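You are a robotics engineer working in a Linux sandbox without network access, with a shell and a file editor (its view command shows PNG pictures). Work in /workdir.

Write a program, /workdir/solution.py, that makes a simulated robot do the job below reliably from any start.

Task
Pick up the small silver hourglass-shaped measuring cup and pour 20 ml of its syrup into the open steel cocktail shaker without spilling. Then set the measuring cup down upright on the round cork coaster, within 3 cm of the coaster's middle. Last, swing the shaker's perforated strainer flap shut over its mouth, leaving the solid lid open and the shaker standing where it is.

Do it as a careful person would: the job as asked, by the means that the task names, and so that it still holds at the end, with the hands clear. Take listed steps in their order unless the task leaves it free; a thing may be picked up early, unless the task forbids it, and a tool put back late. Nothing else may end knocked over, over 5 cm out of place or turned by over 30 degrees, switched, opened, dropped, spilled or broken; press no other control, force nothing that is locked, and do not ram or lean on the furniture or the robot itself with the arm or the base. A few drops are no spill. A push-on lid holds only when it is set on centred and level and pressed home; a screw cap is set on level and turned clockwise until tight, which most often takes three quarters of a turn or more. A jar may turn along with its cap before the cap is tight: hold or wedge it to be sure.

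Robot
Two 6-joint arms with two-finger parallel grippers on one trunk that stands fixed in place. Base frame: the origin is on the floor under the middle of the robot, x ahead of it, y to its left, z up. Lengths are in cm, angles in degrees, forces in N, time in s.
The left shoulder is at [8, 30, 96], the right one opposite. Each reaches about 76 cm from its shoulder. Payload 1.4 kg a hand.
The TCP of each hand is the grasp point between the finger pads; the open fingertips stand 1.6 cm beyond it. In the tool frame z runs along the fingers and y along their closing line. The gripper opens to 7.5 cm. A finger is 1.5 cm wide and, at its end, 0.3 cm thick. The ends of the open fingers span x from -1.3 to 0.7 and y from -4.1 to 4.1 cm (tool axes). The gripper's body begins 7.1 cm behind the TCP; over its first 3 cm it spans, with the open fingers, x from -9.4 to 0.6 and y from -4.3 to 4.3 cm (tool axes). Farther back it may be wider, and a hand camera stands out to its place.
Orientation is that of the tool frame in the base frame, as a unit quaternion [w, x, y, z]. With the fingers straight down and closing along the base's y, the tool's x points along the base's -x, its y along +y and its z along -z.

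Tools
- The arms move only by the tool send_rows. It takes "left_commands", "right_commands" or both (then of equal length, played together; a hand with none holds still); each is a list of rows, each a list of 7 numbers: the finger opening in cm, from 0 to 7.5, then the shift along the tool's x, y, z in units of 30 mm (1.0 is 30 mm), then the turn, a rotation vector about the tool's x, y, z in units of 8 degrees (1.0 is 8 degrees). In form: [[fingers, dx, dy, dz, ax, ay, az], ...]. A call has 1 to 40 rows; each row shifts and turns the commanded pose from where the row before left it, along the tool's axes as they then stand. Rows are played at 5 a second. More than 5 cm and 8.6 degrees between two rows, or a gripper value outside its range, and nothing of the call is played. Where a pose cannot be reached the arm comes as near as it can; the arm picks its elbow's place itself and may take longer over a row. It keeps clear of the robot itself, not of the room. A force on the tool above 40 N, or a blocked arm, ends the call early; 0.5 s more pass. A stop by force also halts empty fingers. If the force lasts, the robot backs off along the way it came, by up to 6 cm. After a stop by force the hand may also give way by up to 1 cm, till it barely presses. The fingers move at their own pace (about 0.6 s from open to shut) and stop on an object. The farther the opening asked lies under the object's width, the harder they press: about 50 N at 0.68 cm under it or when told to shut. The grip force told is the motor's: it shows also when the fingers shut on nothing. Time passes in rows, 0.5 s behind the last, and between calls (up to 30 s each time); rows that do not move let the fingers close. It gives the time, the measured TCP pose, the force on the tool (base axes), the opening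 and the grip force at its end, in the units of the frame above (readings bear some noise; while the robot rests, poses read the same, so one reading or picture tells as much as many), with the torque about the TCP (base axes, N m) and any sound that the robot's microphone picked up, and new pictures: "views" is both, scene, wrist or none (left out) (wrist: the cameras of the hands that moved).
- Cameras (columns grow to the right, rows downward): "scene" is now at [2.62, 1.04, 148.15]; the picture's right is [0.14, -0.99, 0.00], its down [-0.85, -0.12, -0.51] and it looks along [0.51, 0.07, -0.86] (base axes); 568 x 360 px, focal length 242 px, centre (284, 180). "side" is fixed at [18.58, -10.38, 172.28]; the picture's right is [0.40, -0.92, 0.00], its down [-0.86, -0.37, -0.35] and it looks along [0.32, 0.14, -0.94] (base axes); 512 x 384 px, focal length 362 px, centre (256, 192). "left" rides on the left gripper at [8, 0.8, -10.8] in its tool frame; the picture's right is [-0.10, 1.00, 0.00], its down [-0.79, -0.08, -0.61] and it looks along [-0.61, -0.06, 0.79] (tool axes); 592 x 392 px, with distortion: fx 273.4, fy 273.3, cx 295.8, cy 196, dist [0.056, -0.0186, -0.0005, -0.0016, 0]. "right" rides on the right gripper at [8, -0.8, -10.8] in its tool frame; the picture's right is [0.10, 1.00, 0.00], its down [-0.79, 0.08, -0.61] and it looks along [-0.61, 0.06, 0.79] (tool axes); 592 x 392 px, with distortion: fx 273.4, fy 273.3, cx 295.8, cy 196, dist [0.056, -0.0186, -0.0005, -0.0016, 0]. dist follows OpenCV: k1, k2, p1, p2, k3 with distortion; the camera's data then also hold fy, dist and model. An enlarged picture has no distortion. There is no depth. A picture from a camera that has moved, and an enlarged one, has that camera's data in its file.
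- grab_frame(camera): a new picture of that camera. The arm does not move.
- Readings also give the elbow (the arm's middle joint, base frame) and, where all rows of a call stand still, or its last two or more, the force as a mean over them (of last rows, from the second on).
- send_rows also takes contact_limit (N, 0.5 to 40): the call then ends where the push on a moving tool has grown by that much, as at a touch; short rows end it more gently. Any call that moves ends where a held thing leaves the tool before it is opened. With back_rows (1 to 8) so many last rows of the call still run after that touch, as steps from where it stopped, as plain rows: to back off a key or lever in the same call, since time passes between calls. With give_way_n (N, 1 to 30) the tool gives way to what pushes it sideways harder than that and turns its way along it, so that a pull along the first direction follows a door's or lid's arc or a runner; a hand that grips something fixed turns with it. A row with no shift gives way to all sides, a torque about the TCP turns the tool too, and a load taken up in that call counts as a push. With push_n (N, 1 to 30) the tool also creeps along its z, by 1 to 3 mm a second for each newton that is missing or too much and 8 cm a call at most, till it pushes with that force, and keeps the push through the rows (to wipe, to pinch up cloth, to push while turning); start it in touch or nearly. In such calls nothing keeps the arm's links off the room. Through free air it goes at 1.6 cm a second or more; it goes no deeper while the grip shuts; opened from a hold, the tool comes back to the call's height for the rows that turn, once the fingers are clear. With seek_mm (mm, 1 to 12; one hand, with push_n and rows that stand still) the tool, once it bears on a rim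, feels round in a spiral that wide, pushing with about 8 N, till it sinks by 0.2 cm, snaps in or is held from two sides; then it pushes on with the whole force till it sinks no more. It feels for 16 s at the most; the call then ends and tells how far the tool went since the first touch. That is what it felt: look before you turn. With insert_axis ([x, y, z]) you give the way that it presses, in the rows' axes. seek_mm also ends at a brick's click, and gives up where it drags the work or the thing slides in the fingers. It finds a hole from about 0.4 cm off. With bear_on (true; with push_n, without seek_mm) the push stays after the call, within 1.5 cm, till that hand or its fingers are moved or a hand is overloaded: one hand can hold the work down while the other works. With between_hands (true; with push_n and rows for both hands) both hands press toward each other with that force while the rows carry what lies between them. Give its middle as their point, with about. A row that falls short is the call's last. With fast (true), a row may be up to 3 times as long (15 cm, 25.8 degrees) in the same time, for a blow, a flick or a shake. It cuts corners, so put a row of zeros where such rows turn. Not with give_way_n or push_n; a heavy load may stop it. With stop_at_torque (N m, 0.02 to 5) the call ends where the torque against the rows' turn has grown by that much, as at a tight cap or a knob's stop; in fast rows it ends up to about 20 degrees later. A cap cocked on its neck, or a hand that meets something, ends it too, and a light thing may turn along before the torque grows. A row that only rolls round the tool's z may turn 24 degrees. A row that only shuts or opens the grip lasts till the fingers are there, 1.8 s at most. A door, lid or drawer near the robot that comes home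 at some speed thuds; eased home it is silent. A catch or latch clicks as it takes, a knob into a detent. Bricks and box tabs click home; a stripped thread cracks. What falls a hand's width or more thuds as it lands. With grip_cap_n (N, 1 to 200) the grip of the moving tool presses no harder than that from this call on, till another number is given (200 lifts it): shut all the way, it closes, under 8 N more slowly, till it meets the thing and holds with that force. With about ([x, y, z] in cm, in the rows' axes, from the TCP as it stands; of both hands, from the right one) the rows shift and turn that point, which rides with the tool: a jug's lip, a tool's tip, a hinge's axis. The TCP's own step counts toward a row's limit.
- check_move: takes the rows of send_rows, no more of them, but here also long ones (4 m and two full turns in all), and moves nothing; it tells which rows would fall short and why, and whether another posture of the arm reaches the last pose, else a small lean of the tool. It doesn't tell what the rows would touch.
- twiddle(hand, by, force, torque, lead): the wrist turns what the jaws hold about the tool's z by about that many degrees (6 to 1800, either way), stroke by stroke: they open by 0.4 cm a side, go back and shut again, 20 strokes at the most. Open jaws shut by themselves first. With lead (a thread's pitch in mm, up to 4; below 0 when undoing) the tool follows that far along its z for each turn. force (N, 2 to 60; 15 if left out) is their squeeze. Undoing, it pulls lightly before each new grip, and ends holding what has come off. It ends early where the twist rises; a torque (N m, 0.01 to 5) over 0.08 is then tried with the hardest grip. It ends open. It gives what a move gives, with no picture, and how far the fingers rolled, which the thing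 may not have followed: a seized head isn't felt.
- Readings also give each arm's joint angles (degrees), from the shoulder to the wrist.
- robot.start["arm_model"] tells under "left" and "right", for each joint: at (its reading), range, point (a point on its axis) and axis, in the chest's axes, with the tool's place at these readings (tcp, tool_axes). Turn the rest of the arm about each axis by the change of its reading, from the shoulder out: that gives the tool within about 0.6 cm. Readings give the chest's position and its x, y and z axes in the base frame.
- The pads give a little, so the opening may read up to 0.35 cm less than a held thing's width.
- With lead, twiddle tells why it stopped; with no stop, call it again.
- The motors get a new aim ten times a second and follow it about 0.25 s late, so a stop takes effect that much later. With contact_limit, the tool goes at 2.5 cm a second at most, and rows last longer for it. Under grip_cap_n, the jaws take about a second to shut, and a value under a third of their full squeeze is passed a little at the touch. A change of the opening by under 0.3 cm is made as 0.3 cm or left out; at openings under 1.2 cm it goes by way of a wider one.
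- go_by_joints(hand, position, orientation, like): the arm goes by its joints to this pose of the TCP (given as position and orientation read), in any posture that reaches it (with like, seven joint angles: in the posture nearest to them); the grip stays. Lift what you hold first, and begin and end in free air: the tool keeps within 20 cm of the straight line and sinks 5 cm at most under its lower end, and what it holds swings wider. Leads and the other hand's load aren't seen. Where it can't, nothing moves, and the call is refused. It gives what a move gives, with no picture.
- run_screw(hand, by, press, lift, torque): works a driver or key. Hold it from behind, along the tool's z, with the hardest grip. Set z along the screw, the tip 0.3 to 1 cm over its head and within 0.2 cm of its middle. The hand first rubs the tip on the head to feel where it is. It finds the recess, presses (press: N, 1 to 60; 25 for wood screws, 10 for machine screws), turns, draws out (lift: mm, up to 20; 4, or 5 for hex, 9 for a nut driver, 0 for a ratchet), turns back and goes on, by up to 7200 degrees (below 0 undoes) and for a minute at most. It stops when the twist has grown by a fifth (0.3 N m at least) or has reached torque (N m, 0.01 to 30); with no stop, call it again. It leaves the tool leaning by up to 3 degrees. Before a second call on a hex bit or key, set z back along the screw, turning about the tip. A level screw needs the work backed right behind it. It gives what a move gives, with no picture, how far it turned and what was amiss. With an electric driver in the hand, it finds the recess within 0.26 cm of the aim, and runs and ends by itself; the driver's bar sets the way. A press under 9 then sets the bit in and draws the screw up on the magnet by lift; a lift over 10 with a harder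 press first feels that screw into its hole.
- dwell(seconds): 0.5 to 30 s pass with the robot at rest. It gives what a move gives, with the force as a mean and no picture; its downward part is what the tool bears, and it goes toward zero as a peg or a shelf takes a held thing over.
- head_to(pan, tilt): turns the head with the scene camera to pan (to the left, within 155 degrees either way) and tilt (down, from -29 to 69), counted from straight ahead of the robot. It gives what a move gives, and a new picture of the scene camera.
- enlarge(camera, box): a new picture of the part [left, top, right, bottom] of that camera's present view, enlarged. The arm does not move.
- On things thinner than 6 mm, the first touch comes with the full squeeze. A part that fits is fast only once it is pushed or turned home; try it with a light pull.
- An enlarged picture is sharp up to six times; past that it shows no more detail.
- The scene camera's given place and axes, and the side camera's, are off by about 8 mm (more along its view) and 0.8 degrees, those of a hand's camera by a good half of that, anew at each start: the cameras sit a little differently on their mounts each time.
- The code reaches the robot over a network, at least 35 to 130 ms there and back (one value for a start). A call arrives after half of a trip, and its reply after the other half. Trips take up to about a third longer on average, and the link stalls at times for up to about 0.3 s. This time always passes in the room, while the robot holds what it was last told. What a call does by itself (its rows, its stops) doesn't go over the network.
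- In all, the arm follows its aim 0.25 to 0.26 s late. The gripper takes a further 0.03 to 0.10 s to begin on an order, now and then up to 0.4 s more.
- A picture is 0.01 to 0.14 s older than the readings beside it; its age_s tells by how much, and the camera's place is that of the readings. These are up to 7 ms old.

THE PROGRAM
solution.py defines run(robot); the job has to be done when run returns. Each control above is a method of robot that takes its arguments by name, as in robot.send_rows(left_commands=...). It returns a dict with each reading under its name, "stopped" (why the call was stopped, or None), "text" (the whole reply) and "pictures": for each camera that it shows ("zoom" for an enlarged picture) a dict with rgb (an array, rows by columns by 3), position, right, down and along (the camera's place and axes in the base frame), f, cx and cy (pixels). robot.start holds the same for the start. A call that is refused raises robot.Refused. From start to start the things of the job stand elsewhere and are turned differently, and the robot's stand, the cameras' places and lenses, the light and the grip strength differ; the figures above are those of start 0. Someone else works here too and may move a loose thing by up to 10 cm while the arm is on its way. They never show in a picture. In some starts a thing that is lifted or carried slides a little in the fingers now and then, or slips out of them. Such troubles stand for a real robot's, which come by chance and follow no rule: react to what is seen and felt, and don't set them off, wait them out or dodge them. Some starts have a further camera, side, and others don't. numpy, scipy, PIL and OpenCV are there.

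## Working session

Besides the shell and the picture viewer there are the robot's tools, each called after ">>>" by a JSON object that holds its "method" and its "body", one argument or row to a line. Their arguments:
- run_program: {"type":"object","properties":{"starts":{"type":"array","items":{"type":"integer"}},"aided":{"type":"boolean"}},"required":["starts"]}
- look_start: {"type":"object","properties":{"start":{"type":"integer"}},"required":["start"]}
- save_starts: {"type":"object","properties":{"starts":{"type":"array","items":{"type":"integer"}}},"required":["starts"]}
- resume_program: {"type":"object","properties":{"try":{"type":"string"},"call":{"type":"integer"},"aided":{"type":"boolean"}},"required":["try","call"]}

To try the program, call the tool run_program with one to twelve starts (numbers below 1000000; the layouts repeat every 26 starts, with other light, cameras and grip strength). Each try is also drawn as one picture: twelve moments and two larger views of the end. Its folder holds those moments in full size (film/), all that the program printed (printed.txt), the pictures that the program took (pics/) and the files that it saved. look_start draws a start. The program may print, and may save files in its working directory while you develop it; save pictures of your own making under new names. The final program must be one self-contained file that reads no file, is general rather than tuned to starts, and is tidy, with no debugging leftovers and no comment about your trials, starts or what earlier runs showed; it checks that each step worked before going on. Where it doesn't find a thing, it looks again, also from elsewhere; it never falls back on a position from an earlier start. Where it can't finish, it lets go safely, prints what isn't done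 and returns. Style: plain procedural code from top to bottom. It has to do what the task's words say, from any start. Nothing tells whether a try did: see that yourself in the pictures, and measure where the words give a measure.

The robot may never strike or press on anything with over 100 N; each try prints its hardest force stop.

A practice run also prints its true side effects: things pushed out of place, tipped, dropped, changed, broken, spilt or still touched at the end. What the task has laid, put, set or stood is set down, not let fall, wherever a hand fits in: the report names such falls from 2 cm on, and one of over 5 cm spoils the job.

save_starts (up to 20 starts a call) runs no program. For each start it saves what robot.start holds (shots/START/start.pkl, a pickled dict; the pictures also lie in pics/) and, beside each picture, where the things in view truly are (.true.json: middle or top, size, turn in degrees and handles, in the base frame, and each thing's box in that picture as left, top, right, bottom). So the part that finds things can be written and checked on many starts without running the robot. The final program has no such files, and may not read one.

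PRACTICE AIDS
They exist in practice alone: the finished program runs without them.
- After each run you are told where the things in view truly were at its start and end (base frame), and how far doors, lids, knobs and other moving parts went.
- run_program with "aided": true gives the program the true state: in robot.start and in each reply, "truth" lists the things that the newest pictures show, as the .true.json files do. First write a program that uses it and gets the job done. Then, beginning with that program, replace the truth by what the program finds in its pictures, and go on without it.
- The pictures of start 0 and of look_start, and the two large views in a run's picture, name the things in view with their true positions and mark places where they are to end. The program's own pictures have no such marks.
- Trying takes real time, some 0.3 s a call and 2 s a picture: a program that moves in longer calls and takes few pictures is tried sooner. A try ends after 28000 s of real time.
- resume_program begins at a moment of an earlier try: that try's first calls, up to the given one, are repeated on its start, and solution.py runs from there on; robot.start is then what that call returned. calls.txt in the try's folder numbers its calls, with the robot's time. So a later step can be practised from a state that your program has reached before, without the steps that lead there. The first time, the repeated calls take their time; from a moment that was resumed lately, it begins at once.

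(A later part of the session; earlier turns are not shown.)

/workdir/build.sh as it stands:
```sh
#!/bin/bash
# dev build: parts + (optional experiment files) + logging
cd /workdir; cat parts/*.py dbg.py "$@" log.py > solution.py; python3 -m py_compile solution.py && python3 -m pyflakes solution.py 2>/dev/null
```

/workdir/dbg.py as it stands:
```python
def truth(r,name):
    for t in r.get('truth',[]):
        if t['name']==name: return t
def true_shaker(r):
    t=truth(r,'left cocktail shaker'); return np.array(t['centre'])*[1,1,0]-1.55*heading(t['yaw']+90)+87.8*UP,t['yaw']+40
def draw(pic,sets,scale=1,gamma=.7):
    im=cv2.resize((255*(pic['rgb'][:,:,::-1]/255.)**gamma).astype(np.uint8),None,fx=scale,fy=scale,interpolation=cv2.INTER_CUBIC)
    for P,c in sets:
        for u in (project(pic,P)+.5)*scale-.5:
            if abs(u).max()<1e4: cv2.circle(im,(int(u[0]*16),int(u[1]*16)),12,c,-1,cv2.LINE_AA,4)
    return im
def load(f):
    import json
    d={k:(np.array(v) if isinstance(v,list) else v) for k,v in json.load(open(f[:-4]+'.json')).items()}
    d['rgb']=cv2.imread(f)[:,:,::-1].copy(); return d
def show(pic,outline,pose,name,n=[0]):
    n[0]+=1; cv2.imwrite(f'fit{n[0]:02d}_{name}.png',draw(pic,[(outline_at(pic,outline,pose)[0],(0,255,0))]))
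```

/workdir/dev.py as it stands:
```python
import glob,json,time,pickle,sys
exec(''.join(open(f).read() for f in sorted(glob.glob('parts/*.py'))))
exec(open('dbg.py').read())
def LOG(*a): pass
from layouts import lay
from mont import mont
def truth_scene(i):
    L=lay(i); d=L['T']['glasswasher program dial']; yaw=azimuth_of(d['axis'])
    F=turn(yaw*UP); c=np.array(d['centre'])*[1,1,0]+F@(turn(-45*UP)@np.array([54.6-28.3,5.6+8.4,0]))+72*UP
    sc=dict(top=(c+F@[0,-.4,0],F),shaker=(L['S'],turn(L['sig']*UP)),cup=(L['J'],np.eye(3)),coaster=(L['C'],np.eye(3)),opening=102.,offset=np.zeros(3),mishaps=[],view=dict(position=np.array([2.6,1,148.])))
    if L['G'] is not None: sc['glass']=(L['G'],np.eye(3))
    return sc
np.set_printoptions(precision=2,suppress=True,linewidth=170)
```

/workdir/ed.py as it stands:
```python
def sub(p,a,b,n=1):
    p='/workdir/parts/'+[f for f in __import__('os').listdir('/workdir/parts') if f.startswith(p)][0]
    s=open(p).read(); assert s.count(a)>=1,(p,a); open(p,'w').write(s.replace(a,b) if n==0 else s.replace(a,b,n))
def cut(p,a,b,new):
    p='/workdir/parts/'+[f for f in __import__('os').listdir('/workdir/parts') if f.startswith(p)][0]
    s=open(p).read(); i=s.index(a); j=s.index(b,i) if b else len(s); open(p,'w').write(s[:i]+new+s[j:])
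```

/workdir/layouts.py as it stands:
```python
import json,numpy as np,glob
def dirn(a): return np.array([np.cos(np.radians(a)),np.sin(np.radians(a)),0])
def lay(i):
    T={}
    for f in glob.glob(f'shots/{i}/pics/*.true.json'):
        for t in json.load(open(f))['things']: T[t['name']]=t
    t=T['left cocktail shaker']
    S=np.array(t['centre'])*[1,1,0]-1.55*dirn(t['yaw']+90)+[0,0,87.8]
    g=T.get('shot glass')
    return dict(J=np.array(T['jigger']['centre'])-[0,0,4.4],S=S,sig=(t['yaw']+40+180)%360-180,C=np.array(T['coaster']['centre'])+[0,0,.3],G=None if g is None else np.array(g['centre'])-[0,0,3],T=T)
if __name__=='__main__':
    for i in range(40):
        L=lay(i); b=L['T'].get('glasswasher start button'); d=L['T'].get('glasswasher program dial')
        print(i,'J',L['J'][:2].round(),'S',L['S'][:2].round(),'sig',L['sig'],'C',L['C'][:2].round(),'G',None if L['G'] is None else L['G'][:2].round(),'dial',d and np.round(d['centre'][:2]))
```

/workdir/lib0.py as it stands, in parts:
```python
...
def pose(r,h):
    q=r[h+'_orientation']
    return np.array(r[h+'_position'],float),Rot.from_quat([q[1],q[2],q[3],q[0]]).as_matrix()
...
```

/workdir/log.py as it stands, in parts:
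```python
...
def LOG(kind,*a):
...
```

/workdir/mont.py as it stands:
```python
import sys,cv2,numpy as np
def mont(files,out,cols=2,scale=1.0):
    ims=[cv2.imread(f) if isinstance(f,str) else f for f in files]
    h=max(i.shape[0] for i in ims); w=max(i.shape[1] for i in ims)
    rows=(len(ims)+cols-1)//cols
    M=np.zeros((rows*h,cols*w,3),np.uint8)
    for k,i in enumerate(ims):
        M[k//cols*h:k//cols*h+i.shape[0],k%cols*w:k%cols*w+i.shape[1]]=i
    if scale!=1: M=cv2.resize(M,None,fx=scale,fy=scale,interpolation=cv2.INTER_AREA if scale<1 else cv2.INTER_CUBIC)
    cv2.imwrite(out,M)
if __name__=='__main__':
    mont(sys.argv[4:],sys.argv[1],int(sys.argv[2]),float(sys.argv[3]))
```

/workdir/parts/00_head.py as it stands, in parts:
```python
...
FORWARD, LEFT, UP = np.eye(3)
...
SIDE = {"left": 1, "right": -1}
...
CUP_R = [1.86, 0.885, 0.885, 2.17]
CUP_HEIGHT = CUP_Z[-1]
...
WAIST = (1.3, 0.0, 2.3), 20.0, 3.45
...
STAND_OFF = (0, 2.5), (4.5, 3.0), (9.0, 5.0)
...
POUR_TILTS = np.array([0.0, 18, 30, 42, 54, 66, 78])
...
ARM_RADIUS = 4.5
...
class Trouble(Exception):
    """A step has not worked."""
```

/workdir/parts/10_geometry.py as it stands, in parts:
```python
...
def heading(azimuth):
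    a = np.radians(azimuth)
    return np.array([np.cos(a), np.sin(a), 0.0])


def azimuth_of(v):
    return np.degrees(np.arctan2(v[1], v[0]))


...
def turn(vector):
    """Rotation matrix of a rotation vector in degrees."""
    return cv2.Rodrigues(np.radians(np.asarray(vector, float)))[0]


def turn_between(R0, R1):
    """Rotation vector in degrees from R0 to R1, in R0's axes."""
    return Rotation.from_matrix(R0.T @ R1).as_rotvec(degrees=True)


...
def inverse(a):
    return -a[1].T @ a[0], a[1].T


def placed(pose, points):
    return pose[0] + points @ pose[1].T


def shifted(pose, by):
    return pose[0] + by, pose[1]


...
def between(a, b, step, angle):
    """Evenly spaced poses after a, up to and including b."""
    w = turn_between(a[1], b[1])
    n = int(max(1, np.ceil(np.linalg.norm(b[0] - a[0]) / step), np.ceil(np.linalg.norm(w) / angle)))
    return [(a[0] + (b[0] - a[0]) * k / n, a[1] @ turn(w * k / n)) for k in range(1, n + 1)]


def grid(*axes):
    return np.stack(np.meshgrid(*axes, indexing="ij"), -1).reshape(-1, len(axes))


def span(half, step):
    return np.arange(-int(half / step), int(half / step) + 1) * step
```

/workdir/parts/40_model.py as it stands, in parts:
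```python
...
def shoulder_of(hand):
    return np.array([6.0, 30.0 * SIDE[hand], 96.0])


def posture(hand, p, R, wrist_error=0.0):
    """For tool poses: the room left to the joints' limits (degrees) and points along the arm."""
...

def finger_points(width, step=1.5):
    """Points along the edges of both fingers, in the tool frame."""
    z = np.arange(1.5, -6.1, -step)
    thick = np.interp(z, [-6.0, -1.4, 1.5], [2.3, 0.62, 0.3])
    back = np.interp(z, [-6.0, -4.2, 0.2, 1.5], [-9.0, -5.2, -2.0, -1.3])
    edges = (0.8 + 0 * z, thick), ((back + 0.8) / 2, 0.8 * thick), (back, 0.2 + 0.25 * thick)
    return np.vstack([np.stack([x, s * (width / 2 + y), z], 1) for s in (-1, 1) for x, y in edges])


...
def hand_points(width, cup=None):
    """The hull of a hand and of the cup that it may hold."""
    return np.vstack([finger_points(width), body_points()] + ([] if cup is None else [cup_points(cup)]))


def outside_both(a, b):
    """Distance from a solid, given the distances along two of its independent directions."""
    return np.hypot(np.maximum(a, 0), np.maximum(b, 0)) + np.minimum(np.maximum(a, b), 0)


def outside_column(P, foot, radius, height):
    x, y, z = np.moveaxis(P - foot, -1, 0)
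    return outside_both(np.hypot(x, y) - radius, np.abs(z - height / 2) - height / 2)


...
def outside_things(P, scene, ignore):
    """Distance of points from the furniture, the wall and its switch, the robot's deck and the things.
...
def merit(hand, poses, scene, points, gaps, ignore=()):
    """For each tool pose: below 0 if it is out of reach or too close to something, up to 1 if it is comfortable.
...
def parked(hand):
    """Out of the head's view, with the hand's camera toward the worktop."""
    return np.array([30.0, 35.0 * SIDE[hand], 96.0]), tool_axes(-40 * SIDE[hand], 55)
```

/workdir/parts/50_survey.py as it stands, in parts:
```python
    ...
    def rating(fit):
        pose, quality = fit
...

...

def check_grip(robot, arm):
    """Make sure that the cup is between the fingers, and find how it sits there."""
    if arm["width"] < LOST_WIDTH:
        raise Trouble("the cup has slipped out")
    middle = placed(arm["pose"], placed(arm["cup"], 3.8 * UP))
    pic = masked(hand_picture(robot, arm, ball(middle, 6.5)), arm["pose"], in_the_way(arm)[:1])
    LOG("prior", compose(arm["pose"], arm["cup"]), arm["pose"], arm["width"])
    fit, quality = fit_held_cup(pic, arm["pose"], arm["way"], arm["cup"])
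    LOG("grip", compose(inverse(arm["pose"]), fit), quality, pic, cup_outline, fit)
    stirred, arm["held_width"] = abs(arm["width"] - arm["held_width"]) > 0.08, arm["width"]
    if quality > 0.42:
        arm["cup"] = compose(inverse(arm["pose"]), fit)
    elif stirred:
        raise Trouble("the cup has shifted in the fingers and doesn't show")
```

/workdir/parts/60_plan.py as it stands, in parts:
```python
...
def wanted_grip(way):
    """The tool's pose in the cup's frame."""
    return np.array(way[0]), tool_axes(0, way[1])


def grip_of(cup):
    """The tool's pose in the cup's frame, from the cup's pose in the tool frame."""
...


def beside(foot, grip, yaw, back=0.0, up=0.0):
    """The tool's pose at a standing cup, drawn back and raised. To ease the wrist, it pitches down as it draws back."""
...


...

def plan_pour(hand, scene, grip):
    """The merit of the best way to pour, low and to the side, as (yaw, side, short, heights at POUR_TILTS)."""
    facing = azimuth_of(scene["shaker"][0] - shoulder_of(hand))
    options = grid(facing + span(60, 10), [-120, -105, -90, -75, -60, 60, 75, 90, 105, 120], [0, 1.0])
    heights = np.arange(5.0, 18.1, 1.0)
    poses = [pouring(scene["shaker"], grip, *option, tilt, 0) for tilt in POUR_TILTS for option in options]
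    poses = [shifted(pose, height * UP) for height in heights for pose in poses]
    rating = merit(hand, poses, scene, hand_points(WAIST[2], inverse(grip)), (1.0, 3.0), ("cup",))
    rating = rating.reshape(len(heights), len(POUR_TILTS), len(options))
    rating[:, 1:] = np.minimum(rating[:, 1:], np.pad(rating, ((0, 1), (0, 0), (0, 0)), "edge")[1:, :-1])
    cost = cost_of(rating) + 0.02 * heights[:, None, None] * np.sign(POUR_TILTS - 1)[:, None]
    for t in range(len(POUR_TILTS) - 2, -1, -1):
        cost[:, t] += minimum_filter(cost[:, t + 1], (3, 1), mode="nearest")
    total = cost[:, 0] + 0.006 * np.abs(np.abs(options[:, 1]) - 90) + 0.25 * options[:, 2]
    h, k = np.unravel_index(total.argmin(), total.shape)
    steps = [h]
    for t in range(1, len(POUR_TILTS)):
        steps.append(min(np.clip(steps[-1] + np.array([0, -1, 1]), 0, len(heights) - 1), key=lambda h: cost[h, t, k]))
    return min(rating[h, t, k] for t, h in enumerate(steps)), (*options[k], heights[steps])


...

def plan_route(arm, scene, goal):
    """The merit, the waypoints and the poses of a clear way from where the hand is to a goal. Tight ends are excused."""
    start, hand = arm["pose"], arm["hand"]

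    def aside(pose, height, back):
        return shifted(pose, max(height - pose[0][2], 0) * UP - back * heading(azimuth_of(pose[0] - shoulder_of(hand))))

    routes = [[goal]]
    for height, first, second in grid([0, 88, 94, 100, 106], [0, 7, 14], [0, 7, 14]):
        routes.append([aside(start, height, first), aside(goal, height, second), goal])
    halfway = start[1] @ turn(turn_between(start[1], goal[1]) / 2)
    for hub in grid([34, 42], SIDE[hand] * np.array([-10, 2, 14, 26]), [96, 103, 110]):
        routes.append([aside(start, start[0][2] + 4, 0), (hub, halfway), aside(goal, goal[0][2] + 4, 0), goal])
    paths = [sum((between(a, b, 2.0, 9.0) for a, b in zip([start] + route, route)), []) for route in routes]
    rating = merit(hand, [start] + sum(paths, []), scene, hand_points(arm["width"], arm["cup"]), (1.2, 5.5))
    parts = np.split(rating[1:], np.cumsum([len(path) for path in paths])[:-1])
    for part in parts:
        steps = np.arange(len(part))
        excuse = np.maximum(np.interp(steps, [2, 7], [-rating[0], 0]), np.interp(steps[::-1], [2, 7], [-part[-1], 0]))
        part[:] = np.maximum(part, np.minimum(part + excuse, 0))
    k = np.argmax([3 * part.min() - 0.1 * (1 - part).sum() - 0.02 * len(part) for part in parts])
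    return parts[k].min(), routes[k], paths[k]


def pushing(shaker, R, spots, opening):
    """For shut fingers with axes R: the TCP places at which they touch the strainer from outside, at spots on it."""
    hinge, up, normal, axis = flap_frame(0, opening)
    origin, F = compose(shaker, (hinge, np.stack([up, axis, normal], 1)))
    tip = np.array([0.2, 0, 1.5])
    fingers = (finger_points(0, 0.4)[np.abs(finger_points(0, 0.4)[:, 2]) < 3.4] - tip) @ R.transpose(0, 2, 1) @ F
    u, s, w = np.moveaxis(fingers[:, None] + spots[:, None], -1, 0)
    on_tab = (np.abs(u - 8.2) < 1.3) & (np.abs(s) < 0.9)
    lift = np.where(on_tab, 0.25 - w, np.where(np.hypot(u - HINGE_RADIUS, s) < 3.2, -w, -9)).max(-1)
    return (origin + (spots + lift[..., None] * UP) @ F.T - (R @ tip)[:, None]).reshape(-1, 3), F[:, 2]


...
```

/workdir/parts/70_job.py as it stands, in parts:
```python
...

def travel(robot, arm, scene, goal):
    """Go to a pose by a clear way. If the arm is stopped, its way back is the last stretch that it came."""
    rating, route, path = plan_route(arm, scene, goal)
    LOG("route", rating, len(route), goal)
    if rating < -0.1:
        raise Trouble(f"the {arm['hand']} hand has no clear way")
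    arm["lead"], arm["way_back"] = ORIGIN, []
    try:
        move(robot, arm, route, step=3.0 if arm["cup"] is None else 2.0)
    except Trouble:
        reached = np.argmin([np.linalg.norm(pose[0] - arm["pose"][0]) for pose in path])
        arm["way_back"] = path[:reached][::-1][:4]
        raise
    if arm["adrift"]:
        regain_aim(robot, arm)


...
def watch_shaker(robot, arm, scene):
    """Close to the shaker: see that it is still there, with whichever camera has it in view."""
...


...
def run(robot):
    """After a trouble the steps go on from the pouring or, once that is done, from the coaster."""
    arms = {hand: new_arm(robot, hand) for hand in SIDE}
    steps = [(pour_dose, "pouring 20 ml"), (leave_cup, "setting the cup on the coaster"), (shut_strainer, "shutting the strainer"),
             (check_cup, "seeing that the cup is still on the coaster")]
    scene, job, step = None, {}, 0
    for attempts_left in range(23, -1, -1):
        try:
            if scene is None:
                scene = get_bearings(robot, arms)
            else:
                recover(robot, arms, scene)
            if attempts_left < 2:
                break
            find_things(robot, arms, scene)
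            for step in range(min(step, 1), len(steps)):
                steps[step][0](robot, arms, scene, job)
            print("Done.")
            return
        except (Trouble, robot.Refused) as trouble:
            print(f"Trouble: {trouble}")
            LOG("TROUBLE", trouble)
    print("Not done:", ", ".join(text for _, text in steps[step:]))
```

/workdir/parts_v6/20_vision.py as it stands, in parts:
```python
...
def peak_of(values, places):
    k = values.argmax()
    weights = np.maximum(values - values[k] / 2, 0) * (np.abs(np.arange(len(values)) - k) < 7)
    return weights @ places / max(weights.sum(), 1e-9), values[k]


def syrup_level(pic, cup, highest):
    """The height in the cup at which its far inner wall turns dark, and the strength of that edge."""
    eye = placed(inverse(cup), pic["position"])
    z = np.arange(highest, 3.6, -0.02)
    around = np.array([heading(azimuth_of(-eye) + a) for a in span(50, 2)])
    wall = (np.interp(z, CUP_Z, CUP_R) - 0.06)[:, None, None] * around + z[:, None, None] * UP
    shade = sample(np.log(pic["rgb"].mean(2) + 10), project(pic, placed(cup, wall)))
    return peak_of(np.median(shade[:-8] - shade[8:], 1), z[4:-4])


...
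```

```bash
cd /workdir && cp -r parts parts_v7 && cat ed.py && cat > e.py <<'E'
from ed import *
sub('20','''    return peak_of(np.median(shade[:-8] - shade[8:], 1), z[4:-4])
''','''    darkening = np.median(shade[:-8] - shade[8:], 1)
    return peak_of(darkening[:np.argmax(darkening > 0.17) + 14], z[4:-4])
''')
sub('20','''"""The height in the cup at which its far inner wall turns dark, and the strength of that edge."""''','''"""The height at which the cup's far inner wall first turns dark, and the strength of that edge. Reflections lie below."""''')
sub('20','''weights @ places / max''','''weights @ places[:len(values)] / max''')
sub('40','''def finger_points(width, step=1.5):
    """Points along the edges of both fingers, in the tool frame."""
    z = np.arange(1.5, -6.1, -step)
    thick = np.interp(z, [-6.0, -1.4, 1.5], [2.3, 0.62, 0.3])
    back = np.interp(z, [-6.0, -4.2, 0.2, 1.5], [-9.0, -5.2, -2.0, -1.3])
''','''def finger_shape(z):
    """A finger's thickness and the x of its upper edge, along the tool's z."""
    return np.interp(z, [-6.0, -1.4, 1.5], [2.3, 0.62, 0.3]), np.interp(z, [-6.0, -4.2, 0.2, 1.5], [-9.0, -5.2, -2.0, -1.3])


def finger_points(width, step=1.5):
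    """Points along the edges of both fingers, in the tool frame."""
    z = np.arange(1.5, -6.1, -step)
    thick, back = finger_shape(z)
''')
sub('60','''def plan_pour(hand, scene, grip):
    """The merit of the best way to pour, low and to the side, as (yaw, side, short, heights at POUR_TILTS)."""
    facing = azimuth_of(scene["shaker"][0] - shoulder_of(hand))
    options = grid(facing + span(60, 10), [-120, -105, -90, -75, -60, 60, 75, 90, 105, 120], [0, 1.0])
''','''def stream_merit(grip, side, tilt=0.0):
    """Below 0 if the syrup would run onto a finger from this tilt on, up to 1 if it falls well clear."""
    lip, down = CUP_R[-1] * heading(side) + CUP_HEIGHT * UP, -UP @ turn(max(tilt, 26) * heading(side + 90))
    x, y, z = placed(inverse(grip), lip + np.arange(0, 10, 0.25)[:, None] * down).T
    thick, back = finger_shape(z)
    return min((outside_both(0.8 * (back - x), np.abs(y) - (WAIST[2] + 0.3 + thick) / 2).min() - 0.1) / 0.5, 1)


def plan_pour(hand, scene, grip):
    """The merit of the best way to pour, low and to the side, as (yaw, side, short, heights at POUR_TILTS)."""
    facing = azimuth_of(scene["shaker"][0] - shoulder_of(hand))
    options = grid(facing + span(60, 10), [-90, -80, -70, -60, -50, 50, 60, 70, 80, 90], [0, 1.0])
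''')
sub('60','''    rating = rating.reshape(len(heights), len(POUR_TILTS), len(options))
''','''    rating = np.minimum(rating.reshape(len(heights), len(POUR_TILTS), -1), [stream_merit(grip, side) for side in options[:, 1]])
''')
E
python3 e.py; grep -n "peak_of" parts/*; cat > t89.py <<'E'
from dev import *
for slide in 0,.5,1,1.5,2.2:
    g=shifted(wanted_grip(WAIST),slide*UP); print(slide,np.array([stream_merit(g,s) for s in (50,60,70,80,90,105)]))
for i in range(26):
  sc=truth_scene(i); s=''
  for slide in 0,1.5:
    grip=shifted(wanted_grip(WAIST),slide*UP); r,pl=plan_pour('left',sc,grip)
    s+=' %5.2f %s'%(r,np.hstack(pl).round().astype(int))
  print(i,sc['shaker'][0][:2],s)
E
python3 t89.py
```

```text
def sub(p,a,b,n=1):
    p='/workdir/parts/'+[f for f in __import__('os').listdir('/workdir/parts') if f.startswith(p)][0]
    s=open(p).read(); assert s.count(a)>=1,(p,a); open(p,'w').write(s.replace(a,b) if n==0 else s.replace(a,b,n))
def cut(p,a,b,new):
    p='/workdir/parts/'+[f for f in __import__('os').listdir('/workdir/parts') if f.startswith(p)][0]
    s=open(p).read(); i=s.index(a); j=s.index(b,i) if b else len(s); open(p,'w').write(s[:i]+new+s[j:])
parts/20_vision.py:286:def peak_of(values, places):
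parts/20_vision.py:300:    return peak_of(darkening[:np.argmax(darkening > 0.17) + 14], z[4:-4])
0 [ 1.   1.   1.   1.   0.4 -0.4]
0.5 [ 1.    1.    1.    0.65  0.08 -0.64]
1 [ 1.    1.    0.78  0.29 -0.18 -0.9 ]
1.5 [ 1.    0.77  0.38 -0.05 -0.49 -1.13]
2.2 [ 0.39  0.18 -0.17 -0.39 -0.7  -1.04]
0 [66.28 12.37]   0.72 [-36 -80   0  13  12  11  10  10  11  12]  0.71 [-56 -50   0  12  11  10   9   9   9  10]
1 [71.97  2.2 ]   0.37 [ -3 -90   1  12  11  12  11  10   9   8] -0.03 [-33 -70   1  12  11  10   9   8   7   6]
2 [65.16 -2.76]   0.76 [-49 -80   0  12  11  10   9  10  11  12]  0.42 [-59 -60   1  12  11  10   9   8   9  10]
3 [57.4  5.4]   0.70 [-26 -60   0  12  11  10   9   8   7   8]  0.80 [-36 -50   0  13  12  11  10   9   8   9]
4 [65.    8.82]   0.70 [-60 -60   0  12  11  10   9   8   7   8]  0.88 [-60 -50   0  12  11  10   9   8   9  10]
5 [44.1  14.87]   0.73 [38 60  0 12 11 10  9  8  8  9]  0.73 [28 50  0 12 11 10  9  8  9 10]
6 [63.58 -8.88]   0.81 [-44  80   1  12  11  10   9   8   9  10]  0.38 [-24  70   1  11  10   9   8   7   6   6]
7 [45.9   1.62]   0.66 [15 60  0 12 11 10  9  8  8  9]  0.71 [25 60  0 12 11 10  9  8  8  9]
8 [70.63  5.35]   0.67 [-11  80   0  17  16  15  14  13  12  12]  0.29 [-1 70  0 13 12 11 10 10 10 11]
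9 [63.05  9.58]   0.71 [-50 -80   0  12  11  10   9  10  11  12]  0.74 [-70 -50   0  12  11  10   9   8   9  10]
10 [60.77 16.76]   0.74 [-54 -50   0  12  11  10   9   8   7   8]  0.92 [-54 -50   0  12  11  10   9   8   9  10]
11 [67.84  8.65]   0.82 [11 80  0 18 17 17 16 15 14 13]  0.22 [11 60  0 17 16 15 14 13 12 11]
12 [54.75 11.46]   0.87 [-41  60   0  12  11  10   9   8   8   9]  0.74 [-31  50   0  12  11  10   9   8   8   9]
13 [69.5   1.53]   0.58 [-14  80   1  18  17  16  15  14  14  14]  0.13 [-14  70   1  17  16  15  14  13  12  11]
14 [63.03  8.78]   0.77 [-30  60   0  13  12  11  10   9   8   8]  0.41 [-30  60   0  12  11  10   9   8   7   7]
15 [64.62 12.03]   0.76 [23 80  0 12 11 10  9 10 11 12]  0.73 [23 50  0 12 11 10  9  8  9 10]
16 [75.05 11.85]   0.36 [-5 80  1 15 14 13 12 11 12 12] -0.05 [-5 80  0 12 11 10  9  9  9  9]
17 [58.88  5.92]   0.71 [-54 -60   0  12  11  10   9   8   8   9]  0.72 [-64 -50   0  12  11  10   9   8   8   9]
18 [45.06 -4.12]   0.84 [-41  60   0  12  11  10   9   8   8   9]  0.89 [-41  50   0  12  11  10   9   8   9  10]
19 [56.9  13.64]   0.86 [42 80  0 18 17 16 15 14 13 13]  0.77 [42 60  0 18 17 16 15 14 13 12]
20 [71.86  9.83]   0.77 [-17 -80   0  18  17  16  15  14  13  13]  0.33 [-37 -70   0  13  12  11  11  11  11  11]
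21 [46.15  2.72]   0.72 [16 80  0 12 11 10  9 10 11 12]  0.73 [26 50  0 12 11 10  9  8  9 10]
22 [51.47 -1.46]   0.72 [15 80  0 12 11 10  9 10 11 12]  0.74 [25 50  0 12 11 10  9  8  9 10]
23 [72.24  7.95]   0.72 [-8 80  0 14 13 12 11 10 11 12]  0.38 [ 2 70  1 11 10  9  8  9 10 11]
24 [70.08 -3.8 ]   0.32 [-38  90   1  11  10  11  11  10   9   8] -0.05 [-28  80   1  10   9   8   7   6   5   5]
25 [57.26 15.04]   0.71 [-66 -60   0  12  11  10   9   8   7   8]  0.90 [-66 -50   0  12  11  10   9   8   9  10]
```

```bash
cd /workdir && cat t80.py; cat > t90.py <<'E'
from dev import *
sc=truth_scene(21); sc['cup']=(np.array([45.1,-12.7,72]),np.eye(3))
sc['left wrist error']=0
for yaw in 10,20:
  start=beside(sc['cup'],wanted_grip(WAIST),yaw,*STAND_OFF[-1])
  arm=dict(hand='left',pose=start,width=7.5,cup=None)
  r,route,path=plan_route(arm,sc,parked('left')); print(r,[(p.round(),R[:,2].round(2)) for p,R in route],sc['shaker'][0],sc.get('glass',[0])[0])
  p,R=map(np.array,zip(*([start]+path)))
  sp,J=posture('left',p,R); P=p[:,None]+hand_points(7.5)@R.transpose(0,2,1)
  print('spare',sp.round()); print('hand',outside_things(P,sc,()).min(1).round(1)); print('arm',(outside_things(J,sc,()).min(1)-ARM_RADIUS).round(1))
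  print('other',outside_column(P, parked('right')[0] - 2 * UP, 10, 32).min(1).round(1)); print(J[0].round())
E
python3 t90.py
```

```text
import os; os.environ['OMP_NUM_THREADS']='1'
import dev,sys
from dev import *
from multiprocessing import Pool
def one(i):
    sc=truth_scene(i); grip=wanted_grip(dev.WAIST); out=[]; cup=inverse(grip)
    P={h:plan_pour(h,sc,grip) for h in SIDE}
    hand=max(SIDE,key=lambda hand:min(P[hand][0],.45)+.01*SIDE[hand]); out.append('%s pour %.2f/%.2f'%(hand[0],P['left'][0],P['right'][0]))
    r,yaw=plan_stand(hand,sc,sc['cup'][0],grip)
    if r<.2:
        o=edge_spots(hand,sc,grip,sc['cup'][0]); pl=min((plan_carry(hd,sc,sc['cup'][0],o[0][1]) for hd in SIDE),key=lambda x:x[0])
        sc['cup']=o[0][1],np.eye(3); r,yaw=plan_stand(hand,sc,sc['cup'][0],grip)
        out.append('c%.1f/%d/%d'%(pl[0],len(pl[1]),max(s[1] for s in pl[1])))
    else: out.append('-        ')
    arm=dict(hand=hand,pose=parked(hand),width=7.5,cup=None)
    out.append('w%.2f %4d %s r%.2f'%(r,yaw,sc['cup'][0][:2].round(),plan_route(arm,sc,beside(sc['cup'],grip,yaw,*STAND_OFF[-1]))[0]))
    arm.update(pose=beside(sc.pop('cup'),grip,yaw,0,2.2),width=3.45,cup=cup); goal=tipped(arm,sc,P[hand][1],0)
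    out.append('r%.2f'%plan_route(arm,sc,goal)[0]); arm['pose']=goal
    o=edge_spots(hand,sc,grip,sc['coaster'][0]); r,yaw=plan_stand(hand,sc,o[0][1],grip)
    out.append('| w%.2f %4d %s r%.2f'%(r,yaw,o[0][1][:2].round(),plan_route(arm,sc,beside((o[0][1],np.eye(3)),grip,yaw,0,7))[0]))
    sc['cup']=(o[0][1],np.eye(3)); arm.update(pose=beside(sc['cup'],grip,yaw,*STAND_OFF[-1]),cup=None,width=7.5); out.append('r%.2f'%plan_route(arm,sc,parked(hand))[0])
    pl=min((plan_carry(hd,sc,sc['cup'][0],sc['coaster'][0]) for hd in SIDE),key=lambda x:x[0])
    out.append('c%.1f/%d/%d'%(pl[0],len(pl[1]),max(s[1] for s in pl[1])))
    sc['cup']=sc['coaster']
    if len(sys.argv)>1: out.append('push '+' '.join('%.1f'%plan_push(h,sc)[0] for h in SIDE))
    return '%2d '%i+' '.join(out)
with Pool(2) as P: print('\n'.join(P.map(one,range(26))))
0.7028812440922524 [(array([ 38., -14.,  83.]), array([ 0.86,  0.15, -0.48])), (array([ 42,   2, 110]), array([ 0.73, -0.16, -0.67])), (array([ 30.,  35., 100.]), array([ 0.44, -0.37, -0.82])), (array([30., 35., 96.]), array([ 0.44, -0.37, -0.82]))] [46.15  2.72 87.8 ] [54.1 18.7 72. ]
spare [21. 21. 21. 23. 25. 26. 28. 30. 32. 35. 37. 39. 41. 44. 46. 45. 42. 38. 34. 36. 38. 39. 40. 41. 41. 41. 41. 41. 40. 39. 38. 36. 34. 32. 30. 27. 25. 22. 26. 31.]
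hand [ 4.2  4.2  4.2  4.4  4.7  4.9  5.2  5.5  5.8  6.1  6.9  7.1  7.2  7.2  7.4  8.   9.1 10.4 11.9 11.1 10.6 10.4 10.   9.5  9.4  9.7 10.3 11.1 12.  13.2 14.6 14.7 14.2
 13.6 12.9 12.2 11.5 10.8 10.   9. ]
arm [ 4.6  4.7  4.7  5.1  5.5  7.2  9.  10.9 12.7 14.5 16.3 18.2 18.8 19.4 20.1 21.1 22.1 23.3 24.7 24.2 23.9 23.8 23.7 23.8 24.  24.3 24.8 25.3 26.  26.2 25.8 25.4 24.8
 23.7 22.7 21.7 20.6 19.6 19.6 18.7]
other [ 6.7  6.4  5.9  6.8  7.8  8.4  9.  10.  11.1 12.3 13.4 14.6 15.7 16.9 18.1 19.2 20.4 21.6 22.8 24.5 26.1 27.7 29.3 31.  32.7 34.3 35.9 37.4 39.1 40.7 42.3 43.9 45.6
 47.3 48.9 50.6 52.3 54.  54.  54. ]
[[ 25. -16.  91.]
 [ 24. -14.  98.]
 [ 22.  -9. 101.]
 [ 20.  -3. 104.]
 [ 18.   2. 107.]
 [ 16.   7. 109.]]
-0.06616431572526267 [(array([ 38., -15.,  83.]), array([ 0.82,  0.3 , -0.48])), (array([ 42,   2, 110]), array([ 0.74, -0.09, -0.67])), (array([ 30.,  35., 100.]), array([ 0.44, -0.37, -0.82])), (array([30., 35., 96.]), array([ 0.44, -0.37, -0.82]))] [46.15  2.72 87.8 ] [54.1 18.7 72. ]
spare [ 1.  1. -1.  9. 18. 22. 24. 25. 27. 29. 31. 33. 35. 37. 39. 41. 39. 37. 34. 31. 33. 36. 38. 39. 40. 41. 41. 41. 41. 40. 39. 38. 37. 35. 33. 30. 28. 25. 22. 26. 31.]
hand [ 4.9  4.9  5.   5.1  5.2  5.4  5.5  5.7  5.9  6.1  6.3  7.7  7.5  7.6  7.5  7.6  8.3  9.2 10.5 11.8 11.1 10.7 10.5  9.9  9.4  9.2  9.5 10.2 10.9 11.9 13.1 14.5 14.7
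 14.2 13.7 12.9 12.2 11.5 10.8 10.   9. ]
arm [ 5.4  5.6  5.6  5.9  6.2  6.9  8.6 10.3 12.  13.7 15.5 17.2 18.9 19.8 20.3 20.9 21.7 22.6 23.7 24.8 24.4 24.  23.8 23.7 23.7 23.9 24.2 24.6 25.2 25.9 26.3 25.8 25.4
 24.9 23.9 22.8 21.8 20.7 19.6 19.6 18.7]
other [ 5.3  4.8  4.2  4.8  5.6  6.4  7.4  8.4  9.5 10.6 11.7 12.9 14.  15.2 16.4 17.5 18.7 19.9 21.1 22.3 24.  25.8 27.5 29.1 30.8 32.5 34.2 35.8 37.4 39.  40.6 42.3 43.9
 45.6 47.2 48.9 50.6 52.3 54.  54.  54. ]
[[ 26. -20.  91.]
 [ 26. -19.  99.]
 [ 24. -13.  99.]
 [ 21.  -8. 100.]
 [ 19.  -2. 100.]
 [ 16.   4. 101.]]
```

View /workdir/runs/038_start47/film.png

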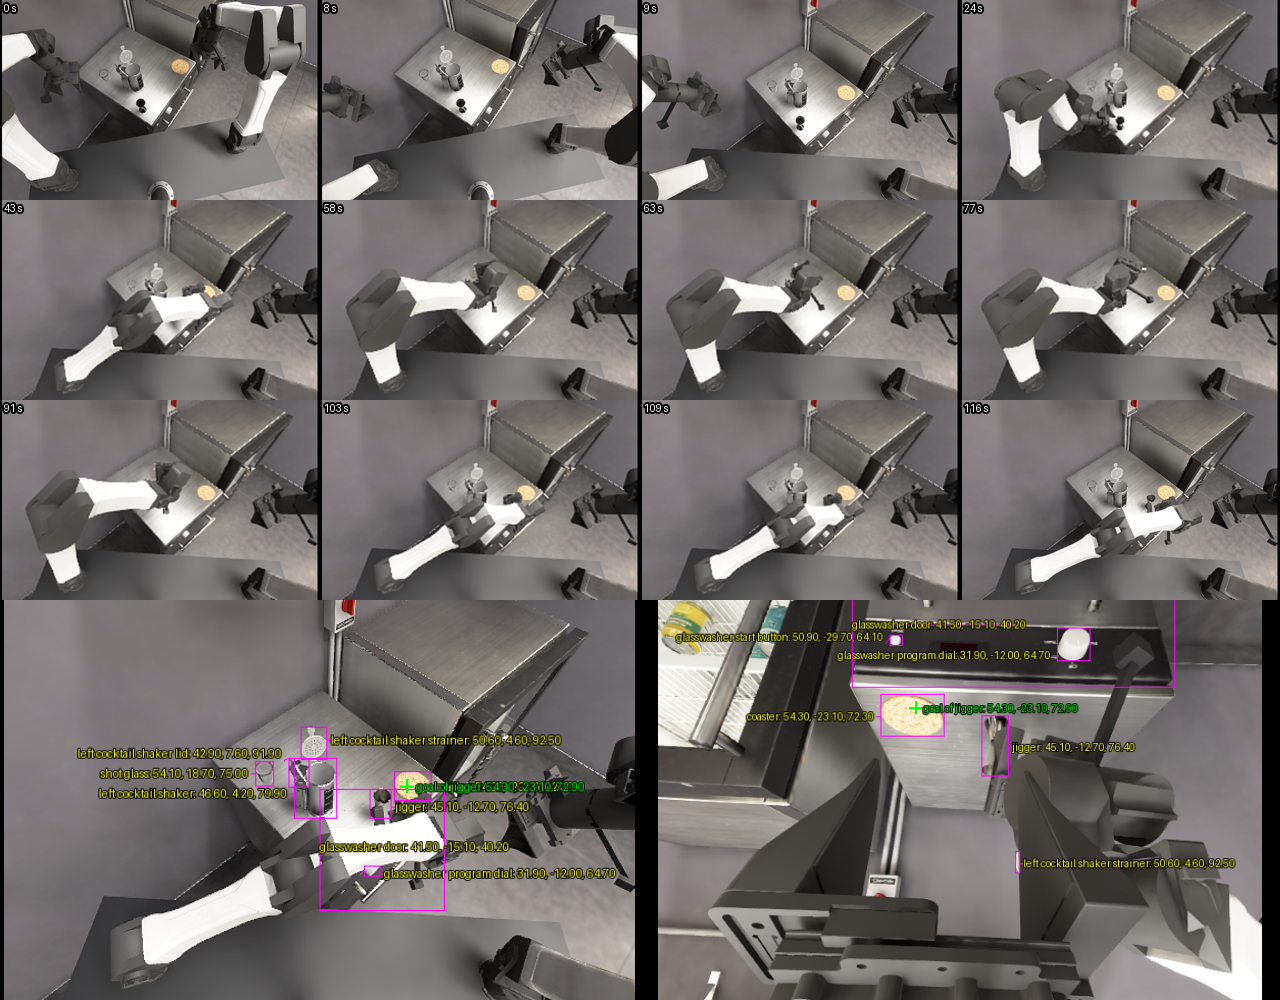

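```bash
cd /workdir && cat > e.py <<'E'
from ed import *
cut('60','def plan_route(','def pushing(','''def best_route(arm, scene, routes):
    """The merit, the waypoints and the poses of the best of some ways from where the hand is. Tight ends are excused."""
    start = arm["pose"]
    paths = [sum((between(a, b, 2.0, 9.0) for a, b in zip([start] + route, route)), []) for route in routes]
    rating = merit(arm["hand"], [start] + sum(paths, []), scene, hand_points(arm["width"], arm["cup"]), (1.2, 5.5))
    parts = np.split(rating[1:], np.cumsum([len(path) for path in paths])[:-1])
    for part in parts:
        steps = np.arange(len(part))
        excuse = np.maximum(np.interp(steps, [2, 7], [-rating[0], 0]), np.interp(steps[::-1], [2, 7], [-part[-1], 0]))
        part[:] = np.maximum(part, np.minimum(part + excuse, 0))
    k = np.argmax([3 * part.min() - 0.1 * (1 - part).sum() - 0.02 * len(part) for part in parts])
    return parts[k].min(), routes[k], paths[k]


def plan_route(arm, scene, goal):
    """The best way to a goal: straight, over the things or past the robot's chest. A poor one is bent till it is better."""
    start, hand, chance = arm["pose"], arm["hand"], np.random.default_rng(len(scene["mishaps"]))

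    def aside(pose, height, back):
        return shifted(pose, max(height - pose[0][2], 0) * UP - back * heading(azimuth_of(pose[0] - shoulder_of(hand))))

    def bent(pose):
        twist = chance.normal(0, 8, 3) * (UP if arm["cup"] is not None else 1)
        return pose[0] + chance.normal(0, 3, 3), turn(twist) @ pose[1]

    routes = [[aside(start, height, first), aside(goal, height, second), goal]
              for height, first, second in grid([0, 88, 94, 100, 106], [0, 7, 14], [0, 7, 14])]
    halfway = start[1] @ turn(turn_between(start[1], goal[1]) / 2)
    for hub in grid([34, 42], SIDE[hand] * np.array([-10, 2, 14, 26]), [96, 103, 110]):
        routes.append([aside(start, start[0][2] + 4, 0), (hub, halfway), aside(goal, goal[0][2] + 4, 0), goal])
    rating, route, path = best_route(arm, scene, routes)
    for _ in range(5):
        if rating < 0:
            routes = [[bent(pose) if chance.random() < 0.6 else pose for pose in route[:-1]] + [goal] for _ in range(50)]
            rating, route, path = best_route(arm, scene, [route] + routes)
    return rating, route, path


''')
sub('70','''def travel(robot, arm, scene, goal):''','''def travel(robot, arm, scene, goal, least=-0.1):''')
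sub('70','''    if rating < -0.1:
        raise Trouble(f"the {arm['hand']} hand has no''','''    if rating < least:
        raise Trouble(f"the {arm['hand']} hand has no''')
sub('70','''        travel(robot, arm, scene, goal)
''','''        travel(robot, arm, scene, goal, -0.25)
''')
sub('70','''        check_grip(robot, arm)
        watch_shaker(robot, arm, scene)
''','''        check_grip(robot, arm)
        LOG("stream", stream_merit(grip_of(arm["cup"]), plan[1], now))
        if stream_merit(grip_of(arm["cup"]), plan[1], now) < -0.1:
            raise Trouble("the cup has slid so that the syrup would run onto a finger")
        watch_shaker(robot, arm, scene)
''')
sub('70','''"Not done:"''','''"Not done or not confirmed:"''')
E
python3 e.py; python3 t90.py | grep -v "^ \|^\[\[" | cut -c1-330; cat >> t88.py <<'E'
    print('    merit',[round(stream_merit(grip,side,t),2) for t in (18,40,60)])
E
python3 t88.py | tail -36 | paste - - | cut -c1-50,110-
```

```text
0.7028812440922524 [(array([ 38., -14.,  83.]), array([ 0.86,  0.15, -0.48])), (array([ 42,   2, 110]), array([ 0.73, -0.16, -0.67])), (array([ 30.,  35., 100.]), array([ 0.44, -0.37, -0.82])), (array([30., 35., 96.]), array([ 0.44, -0.37, -0.82]))] [46.15  2.72 87.8 ] [54.1 18.7 72. ]
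spare [21. 21. 21. 23. 25. 26. 28. 30. 32. 35. 37. 39. 41. 44. 46. 45. 42. 38. 34. 36. 38. 39. 40. 41. 41. 41. 41. 41. 40. 39. 38. 36. 34. 32. 30. 27. 25. 22. 26. 31.]
hand [ 4.2  4.2  4.2  4.4  4.7  4.9  5.2  5.5  5.8  6.1  6.9  7.1  7.2  7.2  7.4  8.   9.1 10.4 11.9 11.1 10.6 10.4 10.   9.5  9.4  9.7 10.3 11.1 12.  13.2 14.6 14.7 14.2
arm [ 4.6  4.7  4.7  5.1  5.5  7.2  9.  10.9 12.7 14.5 16.3 18.2 18.8 19.4 20.1 21.1 22.1 23.3 24.7 24.2 23.9 23.8 23.7 23.8 24.  24.3 24.8 25.3 26.  26.2 25.8 25.4 24.8
other [ 6.7  6.4  5.9  6.8  7.8  8.4  9.  10.  11.1 12.3 13.4 14.6 15.7 16.9 18.1 19.2 20.4 21.6 22.8 24.5 26.1 27.7 29.3 31.  32.7 34.3 35.9 37.4 39.1 40.7 42.3 43.9 45.6
0.43122104815447093 [(array([ 37., -14.,  87.]), array([ 0.94,  0.11, -0.33])), (array([ 42.,   5., 110.]), array([ 0.84, -0.02, -0.54])), (array([26., 36., 99.]), array([ 0.42, -0.4 , -0.81])), (array([30., 35., 96.]), array([ 0.44, -0.37, -0.82]))] [46.15  2.72 87.8 ] [54.1 18.7 72. ]
spare [ 1. 14. 15. 14. 13. 15. 17. 18. 20. 22. 23. 25. 27. 29. 31. 33. 35. 37. 39. 41. 43. 46. 47. 47. 47. 47. 47. 47. 46. 45. 43. 42. 40. 37. 34. 31. 27. 24. 20. 16. 21. 26.
hand [ 4.9  4.7  4.5  4.4  4.4  4.6  4.9  5.2  5.5  5.8  6.1  6.4  6.6  7.3  7.   7.1  7.6  8.6  9.9 11.3 12.7 11.6 10.6  9.8  9.4  9.4  9.7 10.4 11.4 12.3 13.5 14.7 13.7
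arm [ 5.4  4.7  3.8  3.1  3.3  4.9  6.6  8.2  9.9 11.5 13.1 14.8 16.4 18.  19.7 20.1 20.6 21.2 22.  23.  24.  23.8 23.7 23.7 23.8 24.1 24.5 25.  25.7 26.2 25.8 25.4 25.
other [ 5.3  5.   4.6  4.8  4.9  6.   7.1  7.9  9.1 10.4 11.6 12.9 14.2 15.5 16.8 18.1 19.4 20.7 21.9 23.1 24.3 25.9 27.4 29.  30.6 32.3 33.9 35.4 37.  38.7 40.3 41.9 43.6
037_start12 60.0 [1.39 0.1  2.34] w 3.53 [0.88 1.2
037_start16 90.0 [ 1.35 -0.12  2.41] w 3.35 [0.45 at64(0.48), np.float64(0.86), 1]
037_start18 75.0 [ 1.48 -0.07  3.25] w 3.71 [0.25 at64(0.43), np.float64(0.79), 1]
037_start4004 -90.0 [1.29 0.07 2.3 ] w 3.51 [0.33 at64(0.3), np.float64(0.61), np.float64(0.89)]
037_start4454 90.0 [1.49 0.02 2.33] w 3.49 [0.19 0t64(-0.01), np.float64(0.27), np.float64(0.57)]
037_start5 90.0 [1.56 0.02 2.44] w 3.52 [0.14 0.2 (-0.14), np.float64(0.2), np.float64(0.53)]
037_start7 90.0 [1.27 0.24 2.35] w 3.54 [0.17 0.27(0.01), np.float64(0.38), np.float64(0.74)]
037_start8 90.0 [ 1.42 -0.11  2.57] w 3.58 [0.17 0t64(0.06), np.float64(0.31), np.float64(0.55)]
038_start18 75.0 [1.57 0.11 2.46] w 3.6 [0.32 0.45(0.44), np.float64(0.87), 1]
038_start27 -105.0 [ 1.04 -0.08  3.99] w 3.74 [-0.np.float64(-1.05), np.float64(-1.05), np.float64(-1.05)]
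038_start32 75.0 [1.33 0.19 2.45] w 3.49 [0.52 0.787), 1, 1]
038_start37 90.0 [ 1.25 -0.08  2.  ] w 3.5 [0.29 0t64(0.23), np.float64(0.57), np.float64(0.89)]
038_start39 90.0 [1.51 0.14 2.17] w 3.48 [0.31 0.44(0.22), np.float64(0.56), np.float64(0.87)]
038_start45 90.0 [ 1.28 -0.    2.5 ] w 3.53 [0.19 at64(0.1), np.float64(0.44), np.float64(0.76)]
038_start46 -90.0 [1.32 0.04 2.41] w 3.5 [0.27 0.34(0.21), np.float64(0.55), np.float64(0.88)]
038_start47 90.0 [1.27 0.08 2.39] w 3.49 [0.24 0.34(0.14), np.float64(0.49), np.float64(0.81)]
038_start5 60.0 [1.32 0.13 2.22] w 3.52 [0.93 1.28
038_start50 -90.0 [1.76 0.17 2.18] w 3.29 [0.46 0.64(0.37), np.float64(0.72), 1]
```

```bash
cd /workdir && cat > e.py <<'E'
from ed import *
sub('60','''(WAIST[2] + 0.3 + thick) / 2).min() - 0.1) / 0.5, 1)''','''(WAIST[2] + 0.3 + thick) / 2).min() / 0.65, 1)''')
sub('60','''min((outside_both(0.8 *''','''min(outside_both(0.8 *''')
E
python3 e.py; export OMP_NUM_THREADS=1; python3 t89.py | cut -c1-130 | awk 'NR<6|| $1==1||$1==16||$1==24||$1==13||$1==8||$1==5'; python3 t80.py; ./build.sh; cp solution.py solution_039.py
```

```text
0 [ 1.    1.    1.    0.94  0.46 -0.15]
0.5 [ 1.    1.    1.    0.65  0.22 -0.34]
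1 [ 1.    1.    0.76  0.38  0.01 -0.54]
1.5 [ 0.92  0.74  0.45  0.11 -0.22 -0.72]
2.2 [ 0.46  0.29  0.02 -0.15 -0.39 -0.65]
1 [71.97  2.2 ]   0.37 [ -3 -90   1  12  11  12  11  10   9   8]  0.11 [-23 -80   1  11  10   9   9   9   9   8]
5 [44.1  14.87]   0.73 [38 60  0 12 11 10  9  8  8  9]  0.73 [28 50  0 12 11 10  9  8  9 10]
8 [70.63  5.35]   0.67 [-11  80   0  17  16  15  14  13  12  12]  0.44 [-1 70  1 14 13 12 11 10 11 12]
13 [69.5   1.53]   0.58 [-14  80   1  18  17  16  15  14  14  14]  0.13 [-14  70   1  17  16  15  14  13  12  11]
16 [75.05 11.85]   0.46 [-5 90  1 15 14 13 12 11 12 12]  0.09 [-5 80  0 12 11 10  9  9 10 10]
24 [70.08 -3.8 ]   0.32 [-38  90   1  12  11  11  11  10   9   8]  0.11 [-28  80   1  11  10   9   8   7   6   5]
 0 l pour 0.72/-0.54 c1.1/7/2 w0.61  -50 [45. 20.] r0.85 r0.37 | w0.61  -50 [45. 20.] r0.64 r0.90 c1.9/11/2
 1 l pour 0.37/0.18 -         w0.52  -70 [35. 13.] r0.67 r0.47 | w0.56  -50 [45. 20.] r0.82 r0.90 c1.4/8/2
 2 l pour 0.76/0.70 c1.0/7/2 w0.61  -50 [46. 14.] r0.85 r0.47 | w0.61  -50 [46. 14.] r0.83 r0.87 c0.6/4/2
 3 l pour 0.70/0.64 c0.8/5/2 w0.44  -60 [41. 16.] r0.85 r0.46 | w0.44  -60 [41. 16.] r0.78 r0.87 c1.8/11/2
 4 l pour 0.70/0.45 c0.8/5/2 w0.46  -60 [43. 18.] r0.85 r0.46 | w0.46  -60 [43. 18.] r0.78 r0.86 c1.5/9/2
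 5 l pour 0.73/0.85 c0.5/4/2 w0.34   30 [44. -6.] r0.32 r0.47 | w0.34   30 [44. -6.] r0.66 r0.32 c0.6/4/2
 6 l pour 0.81/0.78 -         w0.24  -70 [46. 26.] r0.85 r0.47 | w0.35  -70 [47. 27.] r0.71 r0.84 c1.6/10/2
 7 l pour 0.66/0.85 c0.9/6/2 w0.44  -60 [40. 15.] r0.69 r0.47 | w0.44  -60 [40. 15.] r0.83 r0.72 c2.4/12/2
 8 l pour 0.67/0.06 -         w0.31  -70 [35.  5.] r0.35 r0.32 | w0.61  -50 [46. 14.] r0.73 r0.87 c1.5/9/2
 9 l pour 0.71/0.30 c1.2/7/2 w0.61  -50 [45. 20.] r0.85 r0.47 | w0.61  -50 [45. 20.] r0.75 r0.90 c1.8/11/2
10 l pour 0.74/0.28 c0.3/2/2 w0.46  -60 [43. 18.] r0.85 r0.47 | w0.44  -60 [40. 15.] r0.81 r0.72 c1.0/6/2
11 l pour 0.82/0.17 c0.6/4/2 w0.61  -50 [46. 14.] r0.85 r0.37 | w0.61  -50 [46. 14.] r0.56 r0.87 c1.5/10/2
12 l pour 0.87/0.81 c0.6/4/2 w0.47  -60 [43. 18.] r0.85 r0.47 | w0.47  -60 [43. 18.] r0.78 r0.86 c1.8/10/2
13 l pour 0.58/0.62 c0.4/3/2 w0.60  -50 [44. 19.] r0.72 r0.22 | w0.60  -50 [44. 19.] r0.41 r0.75 c1.1/6/2
14 l pour 0.77/0.73 c1.0/6/2 w0.61  -50 [45. 20.] r0.85 r0.44 | w0.61  -50 [45. 20.] r0.85 r0.90 c1.1/7/2
15 l pour 0.76/0.42 -         w0.37  -50 [44. 10.] r0.55 r0.47 | w0.61  -50 [45. 13.] r0.85 r0.72 c1.5/10/2
16 l pour 0.46/-13.93 c0.8/5/2 w0.60  -50 [44. 19.] r0.72 r0.29 | w0.62  -50 [46. 21.] r0.41 r0.90 c1.1/8/2
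17 l pour 0.71/0.72 c0.4/3/2 w0.62  -50 [46. 21.] r0.85 r0.47 | w0.60  -50 [44. 19.] r0.83 r0.75 c1.6/9/2
18 l pour 0.84/0.78 c0.8/5/2 w0.28  -70 [38. 13.] r0.85 r0.47 | w0.17   10 [ 47. -17.] r0.09 r0.30 c0.6/3/2
19 l pour 0.72/0.72 -         w0.23  -70 [38. 12.] r0.85 r0.46 | w0.44  -60 [41. 16.] r0.48 r0.87 c1.8/11/2
20 l pour 0.77/-13.05 -         w0.32  -50 [42. 15.] r0.38 r0.46 | w0.61  -50 [45. 20.] r0.64 r0.90 c1.2/7/2
21 l pour 0.72/0.69 -         w0.24  -80 [32.  2.] r0.60 r0.47 | w0.19   10 [ 44. -13.] r0.73 r0.36 c0.7/5/2
22 l pour 0.72/0.78 c0.5/3/2 w0.44  -60 [40. 15.] r0.69 r0.47 | w0.47  -60 [43. 18.] r0.77 r0.86 c2.1/12/2
23 l pour 0.72/-12.32 c0.9/5/2 w0.61  -50 [45. 20.] r0.85 r0.35 | w0.61  -50 [45. 20.] r0.66 r0.90 c1.6/9/2
24 r pour 0.32/0.84 c0.4/3/2 w0.42  -30 [43.  3.] r0.64 r0.47 | w0.52   40 [ 47. -31.] r0.84 r0.88 c0.8/6/2
25 l pour 0.71/0.68 -         w0.61  -50 [49. 24.] r0.85 r0.45 | w0.61  -50 [45. 20.] r0.78 r0.90 c1.7/10/2
```

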